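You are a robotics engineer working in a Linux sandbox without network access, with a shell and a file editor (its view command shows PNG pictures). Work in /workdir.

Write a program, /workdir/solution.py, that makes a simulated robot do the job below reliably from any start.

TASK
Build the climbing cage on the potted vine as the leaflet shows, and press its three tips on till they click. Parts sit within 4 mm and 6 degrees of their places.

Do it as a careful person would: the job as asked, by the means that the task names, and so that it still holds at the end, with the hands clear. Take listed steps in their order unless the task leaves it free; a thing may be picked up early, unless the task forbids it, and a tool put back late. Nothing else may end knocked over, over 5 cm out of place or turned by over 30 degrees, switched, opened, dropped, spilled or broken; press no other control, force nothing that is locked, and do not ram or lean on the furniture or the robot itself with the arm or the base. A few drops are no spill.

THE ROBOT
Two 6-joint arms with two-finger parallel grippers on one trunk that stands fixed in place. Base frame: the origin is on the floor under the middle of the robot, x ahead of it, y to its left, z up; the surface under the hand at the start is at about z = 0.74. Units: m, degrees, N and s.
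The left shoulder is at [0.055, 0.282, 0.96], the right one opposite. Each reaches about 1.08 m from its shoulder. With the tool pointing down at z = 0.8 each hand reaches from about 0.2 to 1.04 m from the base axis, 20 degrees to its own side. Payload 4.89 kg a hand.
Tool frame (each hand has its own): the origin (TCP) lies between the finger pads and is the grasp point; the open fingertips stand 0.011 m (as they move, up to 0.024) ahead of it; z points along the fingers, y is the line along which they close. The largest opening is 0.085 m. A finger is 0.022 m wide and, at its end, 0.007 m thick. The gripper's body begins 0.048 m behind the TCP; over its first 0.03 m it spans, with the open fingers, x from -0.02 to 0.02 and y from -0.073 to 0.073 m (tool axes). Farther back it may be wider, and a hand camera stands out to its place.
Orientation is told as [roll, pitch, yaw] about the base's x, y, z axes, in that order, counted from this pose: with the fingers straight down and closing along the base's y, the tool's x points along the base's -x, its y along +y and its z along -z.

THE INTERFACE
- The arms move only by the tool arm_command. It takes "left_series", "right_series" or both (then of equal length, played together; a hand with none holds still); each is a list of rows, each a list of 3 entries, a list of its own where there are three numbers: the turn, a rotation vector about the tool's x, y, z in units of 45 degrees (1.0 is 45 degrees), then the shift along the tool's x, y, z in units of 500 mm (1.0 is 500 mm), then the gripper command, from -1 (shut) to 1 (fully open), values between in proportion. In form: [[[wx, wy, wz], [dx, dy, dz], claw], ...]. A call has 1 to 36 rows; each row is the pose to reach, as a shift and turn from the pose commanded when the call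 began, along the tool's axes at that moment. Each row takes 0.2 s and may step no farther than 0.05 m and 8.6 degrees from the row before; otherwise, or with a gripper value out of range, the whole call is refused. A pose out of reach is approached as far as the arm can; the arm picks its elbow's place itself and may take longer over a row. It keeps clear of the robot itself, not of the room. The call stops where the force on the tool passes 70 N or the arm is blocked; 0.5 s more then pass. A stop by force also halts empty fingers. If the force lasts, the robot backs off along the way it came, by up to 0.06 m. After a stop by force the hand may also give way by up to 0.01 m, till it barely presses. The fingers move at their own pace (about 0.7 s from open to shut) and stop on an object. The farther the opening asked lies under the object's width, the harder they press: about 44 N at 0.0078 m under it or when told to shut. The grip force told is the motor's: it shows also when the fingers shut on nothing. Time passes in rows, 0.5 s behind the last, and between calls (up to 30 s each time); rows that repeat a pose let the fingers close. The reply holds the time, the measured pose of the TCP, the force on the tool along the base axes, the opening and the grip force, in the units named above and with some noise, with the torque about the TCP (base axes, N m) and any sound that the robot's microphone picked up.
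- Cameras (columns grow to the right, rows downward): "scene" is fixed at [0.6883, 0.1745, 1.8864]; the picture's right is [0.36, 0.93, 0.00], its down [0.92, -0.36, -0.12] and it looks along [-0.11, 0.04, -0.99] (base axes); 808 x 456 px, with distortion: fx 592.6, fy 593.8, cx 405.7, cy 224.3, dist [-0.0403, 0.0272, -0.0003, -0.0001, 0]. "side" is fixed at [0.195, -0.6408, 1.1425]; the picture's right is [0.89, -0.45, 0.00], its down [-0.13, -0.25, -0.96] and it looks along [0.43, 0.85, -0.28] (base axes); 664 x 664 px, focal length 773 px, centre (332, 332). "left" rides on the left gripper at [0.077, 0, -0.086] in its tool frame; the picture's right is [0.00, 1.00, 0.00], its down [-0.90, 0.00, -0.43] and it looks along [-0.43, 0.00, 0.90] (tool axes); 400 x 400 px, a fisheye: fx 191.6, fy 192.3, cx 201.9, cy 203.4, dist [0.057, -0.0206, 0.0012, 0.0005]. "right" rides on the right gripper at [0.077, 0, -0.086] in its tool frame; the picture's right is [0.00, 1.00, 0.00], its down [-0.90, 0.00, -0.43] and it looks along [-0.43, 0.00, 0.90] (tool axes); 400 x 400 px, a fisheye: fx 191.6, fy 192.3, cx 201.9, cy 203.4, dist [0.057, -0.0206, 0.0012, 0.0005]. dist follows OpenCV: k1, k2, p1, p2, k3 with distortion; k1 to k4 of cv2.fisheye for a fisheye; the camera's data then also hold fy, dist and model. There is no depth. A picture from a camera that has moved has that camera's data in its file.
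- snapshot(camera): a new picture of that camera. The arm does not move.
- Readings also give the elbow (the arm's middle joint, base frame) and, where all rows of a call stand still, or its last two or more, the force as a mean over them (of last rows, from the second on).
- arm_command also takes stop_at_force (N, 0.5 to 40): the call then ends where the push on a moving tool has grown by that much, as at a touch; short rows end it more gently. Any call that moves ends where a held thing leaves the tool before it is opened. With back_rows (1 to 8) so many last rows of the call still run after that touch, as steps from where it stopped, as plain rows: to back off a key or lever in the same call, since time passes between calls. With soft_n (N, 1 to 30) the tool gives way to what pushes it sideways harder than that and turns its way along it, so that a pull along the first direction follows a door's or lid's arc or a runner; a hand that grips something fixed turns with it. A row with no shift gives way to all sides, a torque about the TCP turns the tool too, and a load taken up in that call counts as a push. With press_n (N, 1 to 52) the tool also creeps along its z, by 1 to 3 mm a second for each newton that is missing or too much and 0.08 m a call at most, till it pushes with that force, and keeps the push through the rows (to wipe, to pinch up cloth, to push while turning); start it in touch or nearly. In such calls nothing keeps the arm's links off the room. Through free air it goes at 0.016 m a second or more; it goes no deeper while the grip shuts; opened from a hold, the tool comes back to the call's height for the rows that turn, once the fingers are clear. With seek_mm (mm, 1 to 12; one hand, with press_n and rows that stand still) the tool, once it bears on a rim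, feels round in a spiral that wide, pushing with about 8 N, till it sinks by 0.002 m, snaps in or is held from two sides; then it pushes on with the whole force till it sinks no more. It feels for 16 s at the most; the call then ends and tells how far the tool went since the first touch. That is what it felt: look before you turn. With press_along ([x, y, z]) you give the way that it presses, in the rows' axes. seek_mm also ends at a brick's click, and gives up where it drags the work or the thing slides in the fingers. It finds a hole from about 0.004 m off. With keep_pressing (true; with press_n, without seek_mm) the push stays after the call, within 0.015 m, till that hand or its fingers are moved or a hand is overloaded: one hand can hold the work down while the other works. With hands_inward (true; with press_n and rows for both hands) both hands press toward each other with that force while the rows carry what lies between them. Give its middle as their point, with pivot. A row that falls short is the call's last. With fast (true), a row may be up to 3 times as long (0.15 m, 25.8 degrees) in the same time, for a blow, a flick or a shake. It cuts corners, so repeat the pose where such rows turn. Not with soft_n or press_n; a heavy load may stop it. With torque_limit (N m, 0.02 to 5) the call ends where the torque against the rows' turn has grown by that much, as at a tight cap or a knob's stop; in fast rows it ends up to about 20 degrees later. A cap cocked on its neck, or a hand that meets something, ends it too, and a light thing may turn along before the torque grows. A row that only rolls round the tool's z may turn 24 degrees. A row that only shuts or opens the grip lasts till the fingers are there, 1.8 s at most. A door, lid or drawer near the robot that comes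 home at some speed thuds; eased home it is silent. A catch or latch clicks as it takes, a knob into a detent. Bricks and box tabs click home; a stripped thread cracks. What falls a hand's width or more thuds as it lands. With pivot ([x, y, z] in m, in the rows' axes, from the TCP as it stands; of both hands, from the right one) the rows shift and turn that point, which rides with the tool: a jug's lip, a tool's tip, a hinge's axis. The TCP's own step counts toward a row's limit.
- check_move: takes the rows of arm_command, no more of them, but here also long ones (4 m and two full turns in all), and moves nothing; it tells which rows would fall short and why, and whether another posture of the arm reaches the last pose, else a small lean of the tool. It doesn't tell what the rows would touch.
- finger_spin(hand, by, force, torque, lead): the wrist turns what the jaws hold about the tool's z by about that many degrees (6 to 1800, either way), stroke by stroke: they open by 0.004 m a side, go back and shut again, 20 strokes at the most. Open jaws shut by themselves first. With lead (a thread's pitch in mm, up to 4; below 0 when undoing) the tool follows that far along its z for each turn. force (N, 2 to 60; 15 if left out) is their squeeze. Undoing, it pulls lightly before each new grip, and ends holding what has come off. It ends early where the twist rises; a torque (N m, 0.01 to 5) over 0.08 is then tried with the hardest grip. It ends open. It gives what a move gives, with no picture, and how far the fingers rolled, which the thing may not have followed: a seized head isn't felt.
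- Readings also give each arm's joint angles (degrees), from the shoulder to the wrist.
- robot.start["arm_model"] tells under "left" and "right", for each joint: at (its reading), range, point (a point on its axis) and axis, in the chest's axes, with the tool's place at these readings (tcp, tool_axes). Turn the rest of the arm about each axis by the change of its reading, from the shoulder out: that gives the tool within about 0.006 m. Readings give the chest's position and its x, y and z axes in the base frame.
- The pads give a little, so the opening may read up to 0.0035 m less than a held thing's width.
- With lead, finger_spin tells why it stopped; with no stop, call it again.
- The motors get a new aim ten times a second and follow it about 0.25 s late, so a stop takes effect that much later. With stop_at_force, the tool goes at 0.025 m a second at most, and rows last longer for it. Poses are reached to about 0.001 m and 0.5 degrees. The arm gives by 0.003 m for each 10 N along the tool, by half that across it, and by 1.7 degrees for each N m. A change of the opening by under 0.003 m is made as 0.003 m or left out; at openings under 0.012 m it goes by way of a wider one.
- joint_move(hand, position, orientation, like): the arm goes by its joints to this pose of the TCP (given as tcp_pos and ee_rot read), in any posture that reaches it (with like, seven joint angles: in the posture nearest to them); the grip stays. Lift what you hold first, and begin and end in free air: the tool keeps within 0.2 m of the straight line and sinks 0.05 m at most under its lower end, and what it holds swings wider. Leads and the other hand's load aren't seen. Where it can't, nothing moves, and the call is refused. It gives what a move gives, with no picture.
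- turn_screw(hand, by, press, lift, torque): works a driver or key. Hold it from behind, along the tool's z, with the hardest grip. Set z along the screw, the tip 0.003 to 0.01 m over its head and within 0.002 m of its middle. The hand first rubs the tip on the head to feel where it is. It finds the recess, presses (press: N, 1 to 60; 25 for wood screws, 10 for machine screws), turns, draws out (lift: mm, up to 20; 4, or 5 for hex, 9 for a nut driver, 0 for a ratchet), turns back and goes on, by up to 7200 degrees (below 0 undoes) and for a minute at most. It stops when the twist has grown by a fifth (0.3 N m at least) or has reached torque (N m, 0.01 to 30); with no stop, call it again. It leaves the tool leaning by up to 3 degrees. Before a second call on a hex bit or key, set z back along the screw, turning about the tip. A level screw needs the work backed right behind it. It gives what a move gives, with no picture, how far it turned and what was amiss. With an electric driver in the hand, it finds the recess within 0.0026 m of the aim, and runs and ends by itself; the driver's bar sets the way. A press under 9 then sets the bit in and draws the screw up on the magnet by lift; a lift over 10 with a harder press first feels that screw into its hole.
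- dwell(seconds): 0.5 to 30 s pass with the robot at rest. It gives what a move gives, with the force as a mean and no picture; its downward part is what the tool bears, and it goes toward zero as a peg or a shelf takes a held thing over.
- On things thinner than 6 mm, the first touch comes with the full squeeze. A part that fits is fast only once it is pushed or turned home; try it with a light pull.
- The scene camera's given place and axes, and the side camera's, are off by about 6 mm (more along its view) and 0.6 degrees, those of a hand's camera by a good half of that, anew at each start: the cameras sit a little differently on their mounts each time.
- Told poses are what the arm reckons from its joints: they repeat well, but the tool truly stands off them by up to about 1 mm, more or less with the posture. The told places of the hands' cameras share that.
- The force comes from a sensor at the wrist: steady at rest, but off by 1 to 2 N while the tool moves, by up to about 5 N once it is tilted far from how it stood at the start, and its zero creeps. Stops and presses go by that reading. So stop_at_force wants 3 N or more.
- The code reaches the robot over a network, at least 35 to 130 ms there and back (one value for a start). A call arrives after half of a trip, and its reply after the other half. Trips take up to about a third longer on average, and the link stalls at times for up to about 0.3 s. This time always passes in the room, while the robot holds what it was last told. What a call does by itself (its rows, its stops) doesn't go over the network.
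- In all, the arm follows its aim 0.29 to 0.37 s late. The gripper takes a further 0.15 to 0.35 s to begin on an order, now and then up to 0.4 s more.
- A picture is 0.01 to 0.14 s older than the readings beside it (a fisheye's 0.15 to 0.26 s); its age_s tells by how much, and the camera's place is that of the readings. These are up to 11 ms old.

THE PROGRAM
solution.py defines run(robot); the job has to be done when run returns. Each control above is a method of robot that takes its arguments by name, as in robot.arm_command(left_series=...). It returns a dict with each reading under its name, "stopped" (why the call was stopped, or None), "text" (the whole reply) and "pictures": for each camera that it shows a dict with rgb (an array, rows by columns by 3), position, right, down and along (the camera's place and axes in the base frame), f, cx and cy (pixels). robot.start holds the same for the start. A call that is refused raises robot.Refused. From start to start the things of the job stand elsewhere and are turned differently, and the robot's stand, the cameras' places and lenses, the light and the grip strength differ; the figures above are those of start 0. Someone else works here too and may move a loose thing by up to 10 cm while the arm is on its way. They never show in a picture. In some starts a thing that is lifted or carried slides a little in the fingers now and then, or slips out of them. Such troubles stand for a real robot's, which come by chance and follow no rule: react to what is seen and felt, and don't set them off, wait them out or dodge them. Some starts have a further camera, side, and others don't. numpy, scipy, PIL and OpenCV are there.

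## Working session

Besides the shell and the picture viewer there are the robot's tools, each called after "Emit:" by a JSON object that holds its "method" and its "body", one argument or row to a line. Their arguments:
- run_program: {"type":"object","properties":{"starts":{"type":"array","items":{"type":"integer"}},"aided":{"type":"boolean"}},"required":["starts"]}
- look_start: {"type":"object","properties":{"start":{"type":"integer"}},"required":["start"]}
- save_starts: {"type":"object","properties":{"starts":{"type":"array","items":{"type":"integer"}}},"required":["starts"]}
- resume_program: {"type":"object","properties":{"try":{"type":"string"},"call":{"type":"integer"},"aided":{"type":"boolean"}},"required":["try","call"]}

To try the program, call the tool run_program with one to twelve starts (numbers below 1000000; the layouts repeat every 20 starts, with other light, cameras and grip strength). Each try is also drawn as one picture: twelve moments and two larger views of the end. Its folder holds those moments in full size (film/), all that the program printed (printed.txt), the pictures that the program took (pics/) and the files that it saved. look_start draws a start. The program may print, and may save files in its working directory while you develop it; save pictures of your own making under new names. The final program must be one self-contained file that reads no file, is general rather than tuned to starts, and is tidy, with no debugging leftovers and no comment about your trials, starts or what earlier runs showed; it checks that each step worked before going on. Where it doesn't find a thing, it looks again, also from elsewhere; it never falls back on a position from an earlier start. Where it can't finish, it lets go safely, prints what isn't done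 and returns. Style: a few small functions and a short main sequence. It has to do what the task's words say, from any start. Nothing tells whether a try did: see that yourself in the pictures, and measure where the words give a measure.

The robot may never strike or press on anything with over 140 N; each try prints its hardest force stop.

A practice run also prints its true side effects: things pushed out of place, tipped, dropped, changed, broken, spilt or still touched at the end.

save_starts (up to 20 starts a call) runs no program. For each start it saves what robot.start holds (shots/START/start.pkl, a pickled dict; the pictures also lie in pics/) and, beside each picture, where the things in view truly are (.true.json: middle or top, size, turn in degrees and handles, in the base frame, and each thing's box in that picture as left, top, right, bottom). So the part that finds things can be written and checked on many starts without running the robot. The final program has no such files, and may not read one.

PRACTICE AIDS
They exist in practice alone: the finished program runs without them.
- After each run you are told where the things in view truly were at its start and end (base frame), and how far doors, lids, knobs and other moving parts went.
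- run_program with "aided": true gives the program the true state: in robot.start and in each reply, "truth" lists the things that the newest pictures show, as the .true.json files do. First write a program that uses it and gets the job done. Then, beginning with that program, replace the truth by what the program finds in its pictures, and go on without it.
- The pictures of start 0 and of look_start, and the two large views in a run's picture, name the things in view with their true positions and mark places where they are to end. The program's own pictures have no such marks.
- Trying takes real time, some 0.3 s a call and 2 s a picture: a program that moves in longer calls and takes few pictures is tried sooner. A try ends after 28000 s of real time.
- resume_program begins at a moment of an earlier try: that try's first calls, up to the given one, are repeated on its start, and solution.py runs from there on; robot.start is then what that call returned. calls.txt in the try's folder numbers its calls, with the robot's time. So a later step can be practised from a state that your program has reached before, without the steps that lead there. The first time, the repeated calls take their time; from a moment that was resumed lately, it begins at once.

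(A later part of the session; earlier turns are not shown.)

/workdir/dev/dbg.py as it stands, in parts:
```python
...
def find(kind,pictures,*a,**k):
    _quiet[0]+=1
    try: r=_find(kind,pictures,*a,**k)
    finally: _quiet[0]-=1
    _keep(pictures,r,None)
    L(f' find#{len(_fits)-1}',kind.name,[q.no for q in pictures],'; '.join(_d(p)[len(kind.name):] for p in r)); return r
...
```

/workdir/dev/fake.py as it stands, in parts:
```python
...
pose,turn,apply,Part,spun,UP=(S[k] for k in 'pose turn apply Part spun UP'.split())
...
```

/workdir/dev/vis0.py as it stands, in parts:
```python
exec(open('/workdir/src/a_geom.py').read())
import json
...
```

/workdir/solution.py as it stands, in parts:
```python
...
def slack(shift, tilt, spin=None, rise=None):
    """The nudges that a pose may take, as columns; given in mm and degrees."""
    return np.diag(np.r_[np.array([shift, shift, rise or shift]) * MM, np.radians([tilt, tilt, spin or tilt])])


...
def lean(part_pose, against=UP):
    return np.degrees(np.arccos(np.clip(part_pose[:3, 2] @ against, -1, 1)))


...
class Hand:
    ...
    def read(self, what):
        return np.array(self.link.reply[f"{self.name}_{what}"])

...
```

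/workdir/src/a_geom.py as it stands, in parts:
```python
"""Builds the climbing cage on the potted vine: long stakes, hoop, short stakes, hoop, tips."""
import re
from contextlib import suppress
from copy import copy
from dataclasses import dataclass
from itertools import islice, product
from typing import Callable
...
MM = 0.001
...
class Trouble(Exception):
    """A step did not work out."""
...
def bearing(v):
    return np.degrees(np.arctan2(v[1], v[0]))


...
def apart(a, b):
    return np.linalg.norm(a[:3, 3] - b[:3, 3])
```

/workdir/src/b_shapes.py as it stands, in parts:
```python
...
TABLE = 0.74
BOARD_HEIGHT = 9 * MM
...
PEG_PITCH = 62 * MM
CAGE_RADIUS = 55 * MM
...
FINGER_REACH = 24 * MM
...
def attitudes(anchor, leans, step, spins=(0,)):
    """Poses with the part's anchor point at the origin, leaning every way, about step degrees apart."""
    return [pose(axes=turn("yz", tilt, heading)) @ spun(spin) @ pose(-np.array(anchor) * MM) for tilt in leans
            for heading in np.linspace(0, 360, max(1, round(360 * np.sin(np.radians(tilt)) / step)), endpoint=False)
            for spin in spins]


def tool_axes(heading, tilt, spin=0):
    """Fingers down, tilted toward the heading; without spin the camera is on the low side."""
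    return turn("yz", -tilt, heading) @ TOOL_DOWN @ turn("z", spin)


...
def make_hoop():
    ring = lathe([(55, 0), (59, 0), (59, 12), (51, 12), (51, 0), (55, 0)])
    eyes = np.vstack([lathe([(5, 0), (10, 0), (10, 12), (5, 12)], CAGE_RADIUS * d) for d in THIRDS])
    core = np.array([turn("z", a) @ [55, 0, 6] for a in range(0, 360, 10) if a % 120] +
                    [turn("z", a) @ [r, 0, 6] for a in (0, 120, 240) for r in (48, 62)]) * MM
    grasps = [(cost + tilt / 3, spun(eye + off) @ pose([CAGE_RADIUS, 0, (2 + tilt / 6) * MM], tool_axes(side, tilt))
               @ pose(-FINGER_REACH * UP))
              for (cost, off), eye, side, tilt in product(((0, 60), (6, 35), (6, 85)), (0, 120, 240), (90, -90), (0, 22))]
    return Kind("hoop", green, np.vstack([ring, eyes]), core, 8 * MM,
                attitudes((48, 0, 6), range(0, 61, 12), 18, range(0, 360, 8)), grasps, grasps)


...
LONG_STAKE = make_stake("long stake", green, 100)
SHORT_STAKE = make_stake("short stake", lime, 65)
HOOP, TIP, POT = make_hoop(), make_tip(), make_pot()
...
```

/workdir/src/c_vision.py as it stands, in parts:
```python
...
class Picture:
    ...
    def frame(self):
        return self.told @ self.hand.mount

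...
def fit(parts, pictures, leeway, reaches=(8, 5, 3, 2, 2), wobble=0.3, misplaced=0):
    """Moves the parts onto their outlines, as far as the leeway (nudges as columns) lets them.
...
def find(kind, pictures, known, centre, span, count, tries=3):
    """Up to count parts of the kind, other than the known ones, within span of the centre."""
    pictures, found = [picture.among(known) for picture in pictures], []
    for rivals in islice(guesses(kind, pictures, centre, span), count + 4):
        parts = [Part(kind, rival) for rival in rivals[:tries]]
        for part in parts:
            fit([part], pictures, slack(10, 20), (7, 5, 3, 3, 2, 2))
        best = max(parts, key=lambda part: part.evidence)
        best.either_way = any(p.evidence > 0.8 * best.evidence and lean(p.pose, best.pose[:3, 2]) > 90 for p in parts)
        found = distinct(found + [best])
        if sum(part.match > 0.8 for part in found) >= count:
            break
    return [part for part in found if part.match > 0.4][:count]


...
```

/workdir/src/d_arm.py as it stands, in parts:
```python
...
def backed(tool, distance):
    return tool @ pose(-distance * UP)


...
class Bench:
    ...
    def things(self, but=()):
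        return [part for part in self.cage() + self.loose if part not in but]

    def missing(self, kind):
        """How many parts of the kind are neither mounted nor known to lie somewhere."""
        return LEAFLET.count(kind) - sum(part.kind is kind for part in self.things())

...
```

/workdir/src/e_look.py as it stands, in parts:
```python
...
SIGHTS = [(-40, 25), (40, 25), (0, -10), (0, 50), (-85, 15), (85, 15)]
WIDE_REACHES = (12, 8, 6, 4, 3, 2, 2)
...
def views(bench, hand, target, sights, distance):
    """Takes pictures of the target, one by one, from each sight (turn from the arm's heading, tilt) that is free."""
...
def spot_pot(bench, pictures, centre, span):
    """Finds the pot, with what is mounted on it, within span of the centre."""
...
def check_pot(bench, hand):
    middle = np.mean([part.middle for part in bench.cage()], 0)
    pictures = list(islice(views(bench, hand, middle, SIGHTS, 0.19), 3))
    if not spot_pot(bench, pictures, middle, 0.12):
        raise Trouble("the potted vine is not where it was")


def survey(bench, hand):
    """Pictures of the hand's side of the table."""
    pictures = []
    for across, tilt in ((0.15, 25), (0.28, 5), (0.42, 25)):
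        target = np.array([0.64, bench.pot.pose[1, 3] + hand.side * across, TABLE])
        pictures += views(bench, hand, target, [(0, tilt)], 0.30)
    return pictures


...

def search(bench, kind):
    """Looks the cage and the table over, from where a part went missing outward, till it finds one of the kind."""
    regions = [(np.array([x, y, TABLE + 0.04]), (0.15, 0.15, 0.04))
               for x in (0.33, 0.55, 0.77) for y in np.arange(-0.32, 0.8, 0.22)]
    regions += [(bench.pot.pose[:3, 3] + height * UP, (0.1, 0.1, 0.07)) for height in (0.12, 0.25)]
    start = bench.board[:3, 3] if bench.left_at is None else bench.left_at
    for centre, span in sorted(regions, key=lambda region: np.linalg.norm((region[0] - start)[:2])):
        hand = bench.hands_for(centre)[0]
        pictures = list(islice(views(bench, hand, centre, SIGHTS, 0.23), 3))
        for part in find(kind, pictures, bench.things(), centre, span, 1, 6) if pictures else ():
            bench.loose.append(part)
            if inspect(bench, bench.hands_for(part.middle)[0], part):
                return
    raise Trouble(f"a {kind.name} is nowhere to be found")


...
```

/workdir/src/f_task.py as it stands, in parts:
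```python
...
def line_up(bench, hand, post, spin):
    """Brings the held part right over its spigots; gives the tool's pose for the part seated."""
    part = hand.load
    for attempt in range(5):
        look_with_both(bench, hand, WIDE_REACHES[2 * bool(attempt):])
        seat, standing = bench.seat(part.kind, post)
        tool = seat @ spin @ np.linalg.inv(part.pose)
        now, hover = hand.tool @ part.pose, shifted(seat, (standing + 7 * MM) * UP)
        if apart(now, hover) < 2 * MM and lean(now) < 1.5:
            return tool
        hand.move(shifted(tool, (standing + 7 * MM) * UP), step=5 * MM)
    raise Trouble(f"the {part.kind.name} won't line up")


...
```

View /workdir/v/a.png

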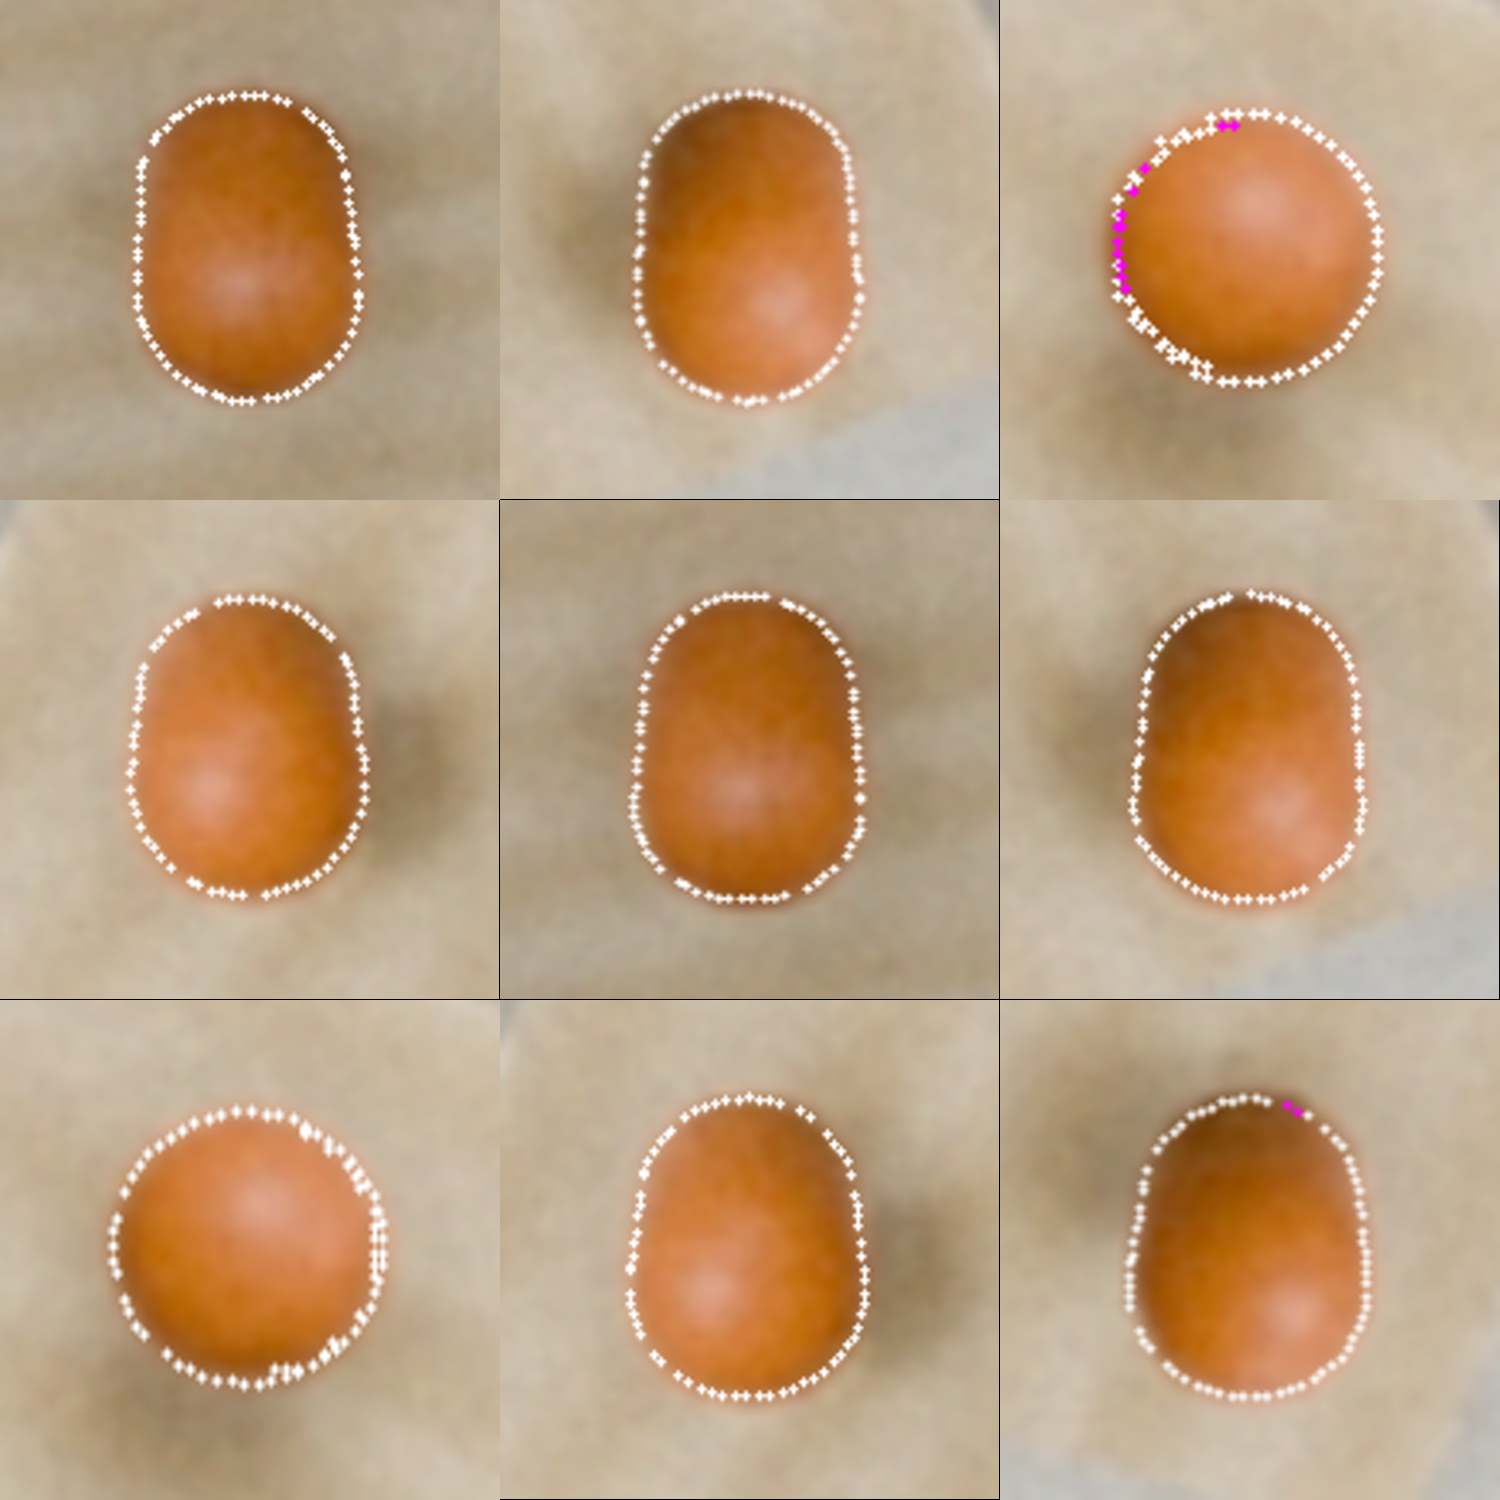

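```bash
cd /workdir; python3 - <<'E'
def sub(p,a,b):
    s=open(p).read(); assert s.count(a)==1,(p,a,s.count(a)); open(p,'w').write(s.replace(a,b))
sub('src/c_vision.py','''            fit([part], pictures, slack(10, 20), (7, 5, 3, 3, 2, 2))
''','''            fit([part], pictures, slack(10, 20), (7, 5, 3, 3, 2, 2))
            part.match *= lean(part.pose) < 165     # nothing balances on its point
''')
sub('src/f_task.py','lean(now) < 1.5:','lean(now) < 1.5 + 0.5 * attempt:')
sub('src/e_look.py','    if not spot_pot(bench, pictures, middle, 0.12):','    if not (pictures and spot_pot(bench, pictures, middle, 0.12)):')
E
dev/mk.sh final; awk 'length>120{print FILENAME":"FNR": "length": "$0}' src/*.py; python3 -m pyflakes solution.py 2>&1 | head; python3 -m pycodestyle --version; for d in runs/017_start*; do echo $d $(grep -c 'stop_at_force' $d/log.txt) $(grep -o 'F\[[^]]*\]' $d/log.txt | tr -d 'F[]' | awk '{m=sqrt($1*$1+$2*$2); if(m>a)a=m; if($3>b)b=$3} END{print a,b}') $(grep -c 'check:' $d/log.txt) $(grep -c '== lay_down' $d/log.txt) $(grep -c '== shove' $d/log.txt) $(grep -c '== search' $d/log.txt) $(grep -c '== try_on' $d/log.txt); done
```

```text
1360 solution.py
src/b_shapes.py:148: 122:               for (cost, off), eye, side, tilt in product(((0, 60), (6, 35), (6, 85)), (0, 120, 240), (90, -90), (0, 22))]
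src/d_arm.py:243: 121:         """The least distance to anything in the way; negative if the pose is farther beyond a limit than the hand is."""
src/e_look.py:122: 121:     feet = sorted((p.pose[:3, 3] for p in bench.loose if p.kind is SHORT_STAKE and lean(p.pose) < 8), key=lambda f: f[1])
src/e_look.py:145: 121:             found = find(part.kind, pictures, bench.things([part]), anchor, [0.03] * 3, 1, 27 if part.kind is TIP else 6)
src/f_task.py:78: 128:             first = backed(pose(part.middle - behind * push + (tilt / 6 - 6) * MM * UP, tool_axes(heading, tilt)), FINGER_REACH)
python3.13: No module named pyflakes
runs/017_start43 40 2.99666 5. 0 2 0 0 11
runs/017_start44 45 4.245 4.4 0 4 0 1 12
runs/017_start47 44 3.76962 5.3 0 3 0 0 13
runs/017_start48 38 3.84187 5.5 0 1 0 0 11
runs/017_start49 36 4.39659 4.8 0 0 0 0 11
runs/017_start50 38 4.40454 5.1 0 1 0 0 11
runs/017_start52 40 4.5607 3.5 0 2 0 0 11
runs/017_start53 40 3.00666 5.4 0 2 0 0 11
runs/017_start55 38 5 5. 0 1 0 0 11
runs/017_start56 41 3.4 5.3 0 1 0 0 13
runs/017_start59 40 4.47214 4.1 0 2 0 0 11
runs/017_start61 40 2.59422 5.4 0 2 0 0 11
python3.13: No module named pycodestyle
```

```bash
cd /workdir; python3 - <<'E'
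def sub(p,a,b):
    s=open(p).read(); assert s.count(a)==1,(p,a,s.count(a)); open(p,'w').write(s.replace(a,b))
sub('src/a_geom.py','"""Builds the climbing cage on the potted vine: long stakes, hoop, short stakes, hoop, tips."""\n',
'''"""Builds the climbing cage on the potted vine: long stakes, hoop, short stakes, hoop, tips.

Parts are found by fitting their outlines to the pictures of the hand cameras. One hand mounts a part
while the other's camera looks on. After any setback the robot stands back, looks afresh and goes on.
"""
''')
sub('src/b_shapes.py','''    grasps = [(cost + tilt / 3, spun(eye + off) @ pose([CAGE_RADIUS, 0, (2 + tilt / 6) * MM], tool_axes(side, tilt))
               @ pose(-FINGER_REACH * UP))
              for (cost, off), eye, side, tilt in product(((0, 60), (6, 35), (6, 85)), (0, 120, 240), (90, -90), (0, 22))]
''','''    grasps = [(6 * (off != 60) + tilt / 3,
               spun(eye + off) @ pose([CAGE_RADIUS, 0, (2 + tilt / 6) * MM], tool_axes(side, tilt))
               @ pose(-FINGER_REACH * UP))
              for off, eye, side, tilt in product((60, 35, 85), (0, 120, 240), (90, -90), (0, 22))]
''')
sub('src/d_arm.py','"""The least distance to anything in the way; negative if the pose is farther beyond a limit than the hand is."""',
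 '"""The least distance to anything in the way; negative if the pose oversteps a limit more than the hand does."""')
sub('src/f_task.py','''            first = backed(pose(part.middle - behind * push + (tilt / 6 - 6) * MM * UP, tool_axes(heading, tilt)), FINGER_REACH)
''','''            fingertips = part.middle - behind * push + (tilt / 6 - 6) * MM * UP
            first = backed(pose(fingertips, tool_axes(heading, tilt)), FINGER_REACH)
''')
s=open('src/e_look.py').read()
a=s.index('def survey('); b=s.index('def search(')
s=s[:a]+'''def survey(bench, hand, swing):
    """Pictures of the hand's side of the table."""
    pictures = []
    for across, tilt in ((0.15, 25), (0.28, 5), (0.42, 25)):
        target = np.array([0.64, bench.pot.pose[1, 3] + hand.side * across, TABLE])
        pictures += views(bench, hand, target, [(swing, tilt)], 0.30)
    return pictures


def take_stock(bench, hand, pictures, kinds):
    """Finds the loose parts of these kinds anew, on the hand's side of the pot."""
    bench.loose = [part for part in bench.loose if part.kind not in kinds]
    centre, span = (0.56, bench.pot.pose[1, 3] + 0.31 * hand.side, TABLE + 0.04), (0.3, 0.3, 0.036)
    for kind in filter(bench.missing, kinds):
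        found = find(kind, pictures, bench.things(), centre, span, bench.missing(kind))
        doubted = [part for part in found for phantom in bench.phantoms if apart(part.pose, phantom.pose) < 5 * MM]
        bench.loose += [part for part in found if part not in doubted and (part.match > 0.65 or not hand.calibrated)]


def calibrate(bench, hand, kind, pictures):
    """Finds how the camera sits on the hand from more pictures, from all sides, of parts on their board."""
    marks = [part for part in bench.loose if part.kind is kind and lean(part.pose) < 10]
    marks = [part for part in marks if apart(part.pose, marks[0].pose) < 0.14]
    if not marks:
        return
    eye = np.mean([picture.frame[:3, 3] for picture in pictures], 0)
    for part in marks:
        ray = part.pose[:3, 3] - eye
        part.pose = pose(eye + ray * (TABLE + BOARD_HEIGHT - eye[2]) / ray[2]) @ spun(bearing(part.pose[:, 0]))
    sights = [(-70, 15), (-20, 45), (0, -10), (30, 45), (80, 15)]
    pictures += views(bench, hand, np.mean([part.middle for part in marks], 0), sights, 0.2)
    leeway = block_diag(*[slack(10, 0.5, 5, 1.5)] * len(marks))
    for _ in range(2):
        hand.mount = fit(marks, pictures, leeway, WIDE_REACHES, wobble=0.1, misplaced=5) @ hand.mount
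    hand.calibrated = len(pictures) > 4 and np.median([part.match for part in marks]) > 0.72
    if not hand.calibrated:
        hand.mount = np.eye(4)


def look_over(bench, hand, kinds, swing):
    """Finds the parts of these kinds on the hand's side; tells whether its camera can be trusted."""
    pictures = survey(bench, hand, swing)
    if not hand.calibrated:
        take_stock(bench, hand, pictures, kinds[:2])
        calibrate(bench, hand, kinds[0], pictures)
    take_stock(bench, hand, pictures, kinds)
    return hand.calibrated


def locate_board(bench):
    """The stake board lies under the row of short stakes; tells whether its place is known."""
    feet = [part.pose[:3, 3] for part in bench.loose if part.kind is SHORT_STAKE and lean(part.pose) < 8]
    feet.sort(key=lambda foot: foot[1])
    if len(feet) == 3 and abs(np.linalg.norm(feet[2] - feet[0]) - 2 * PEG_PITCH) < 6 * MM:
        bench.board = pose(np.mean(feet, 0)) @ spun(bearing(feet[2] - feet[0]) - 90)
    return bench.board is not None


def locate_parts(bench):
    """Looks both sides of the table over, from other directions too if need be."""
    shares = list(zip(bench.hands, ([HOOP], [SHORT_STAKE, LONG_STAKE, TIP])))
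    for swing in (0, -30, 30):
        if all(look_over(bench, hand, kinds, swing) for hand, kinds in shares) and locate_board(bench):
            return
    raise Trouble("the parts on their boards are not to be made out")


def inspect(bench, hand, part):
    """Looks at a loose part from close by to get its exact pose; tells whether it is there."""
    pictures, seen, anchor = [], [], (part.pose @ np.linalg.inv(part.kind.attitudes[0]))[:3, 3]
    tries = 27 if part.kind is TIP else 6
    for picture in views(bench, hand, part.middle, SIGHTS, 0.17):
        pictures.append(picture)
        if len(pictures) > 1:
            found = find(part.kind, pictures, bench.things([part]), anchor, [0.03] * 3, 1, tries)
            seen += [other for other in found if other.match > 0.7]
            if seen and not seen[-1].either_way:
                break
    if seen:
        part.pose, part.match = seen[-1].pose, seen[-1].match
    else:
        bench.left_at = part.middle
        bench.loose.remove(part)
        bench.phantoms.append(part)
    return bool(seen)


'''+s[b:]
open('src/e_look.py','w').write(s)
E
awk 'length>120{print FILENAME":"FNR": "length": "$0}' src/*.py; dev/mk.sh; (timeout 550 python3 dev/fake.py 3 2>&1 | tail -3) & (DROP=0.002 timeout 550 python3 dev/fake.py 14 5 2>&1 | tail -8); wait
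```

```text
1449 solution.py
The cage is built and its tips are pressed on.
troubles [] heard ['snap', 'snap', 'snap'] mounted 11 cpu 116
layout 3 done 11 t 756
dropped tip [ 0.5 -0.1]
Setback: the right hand did not get there: left the tool.
dropped tip [ 0.4 -0.2]
Setback: the tip slipped out.
The cage is built and its tips are pressed on.
troubles ['#498', '#638', '#638'] heard ['snap', 'thud', 'snap', 'thud', 'snap'] mounted 11 cpu 159
layout 14 done 11 t 975
```

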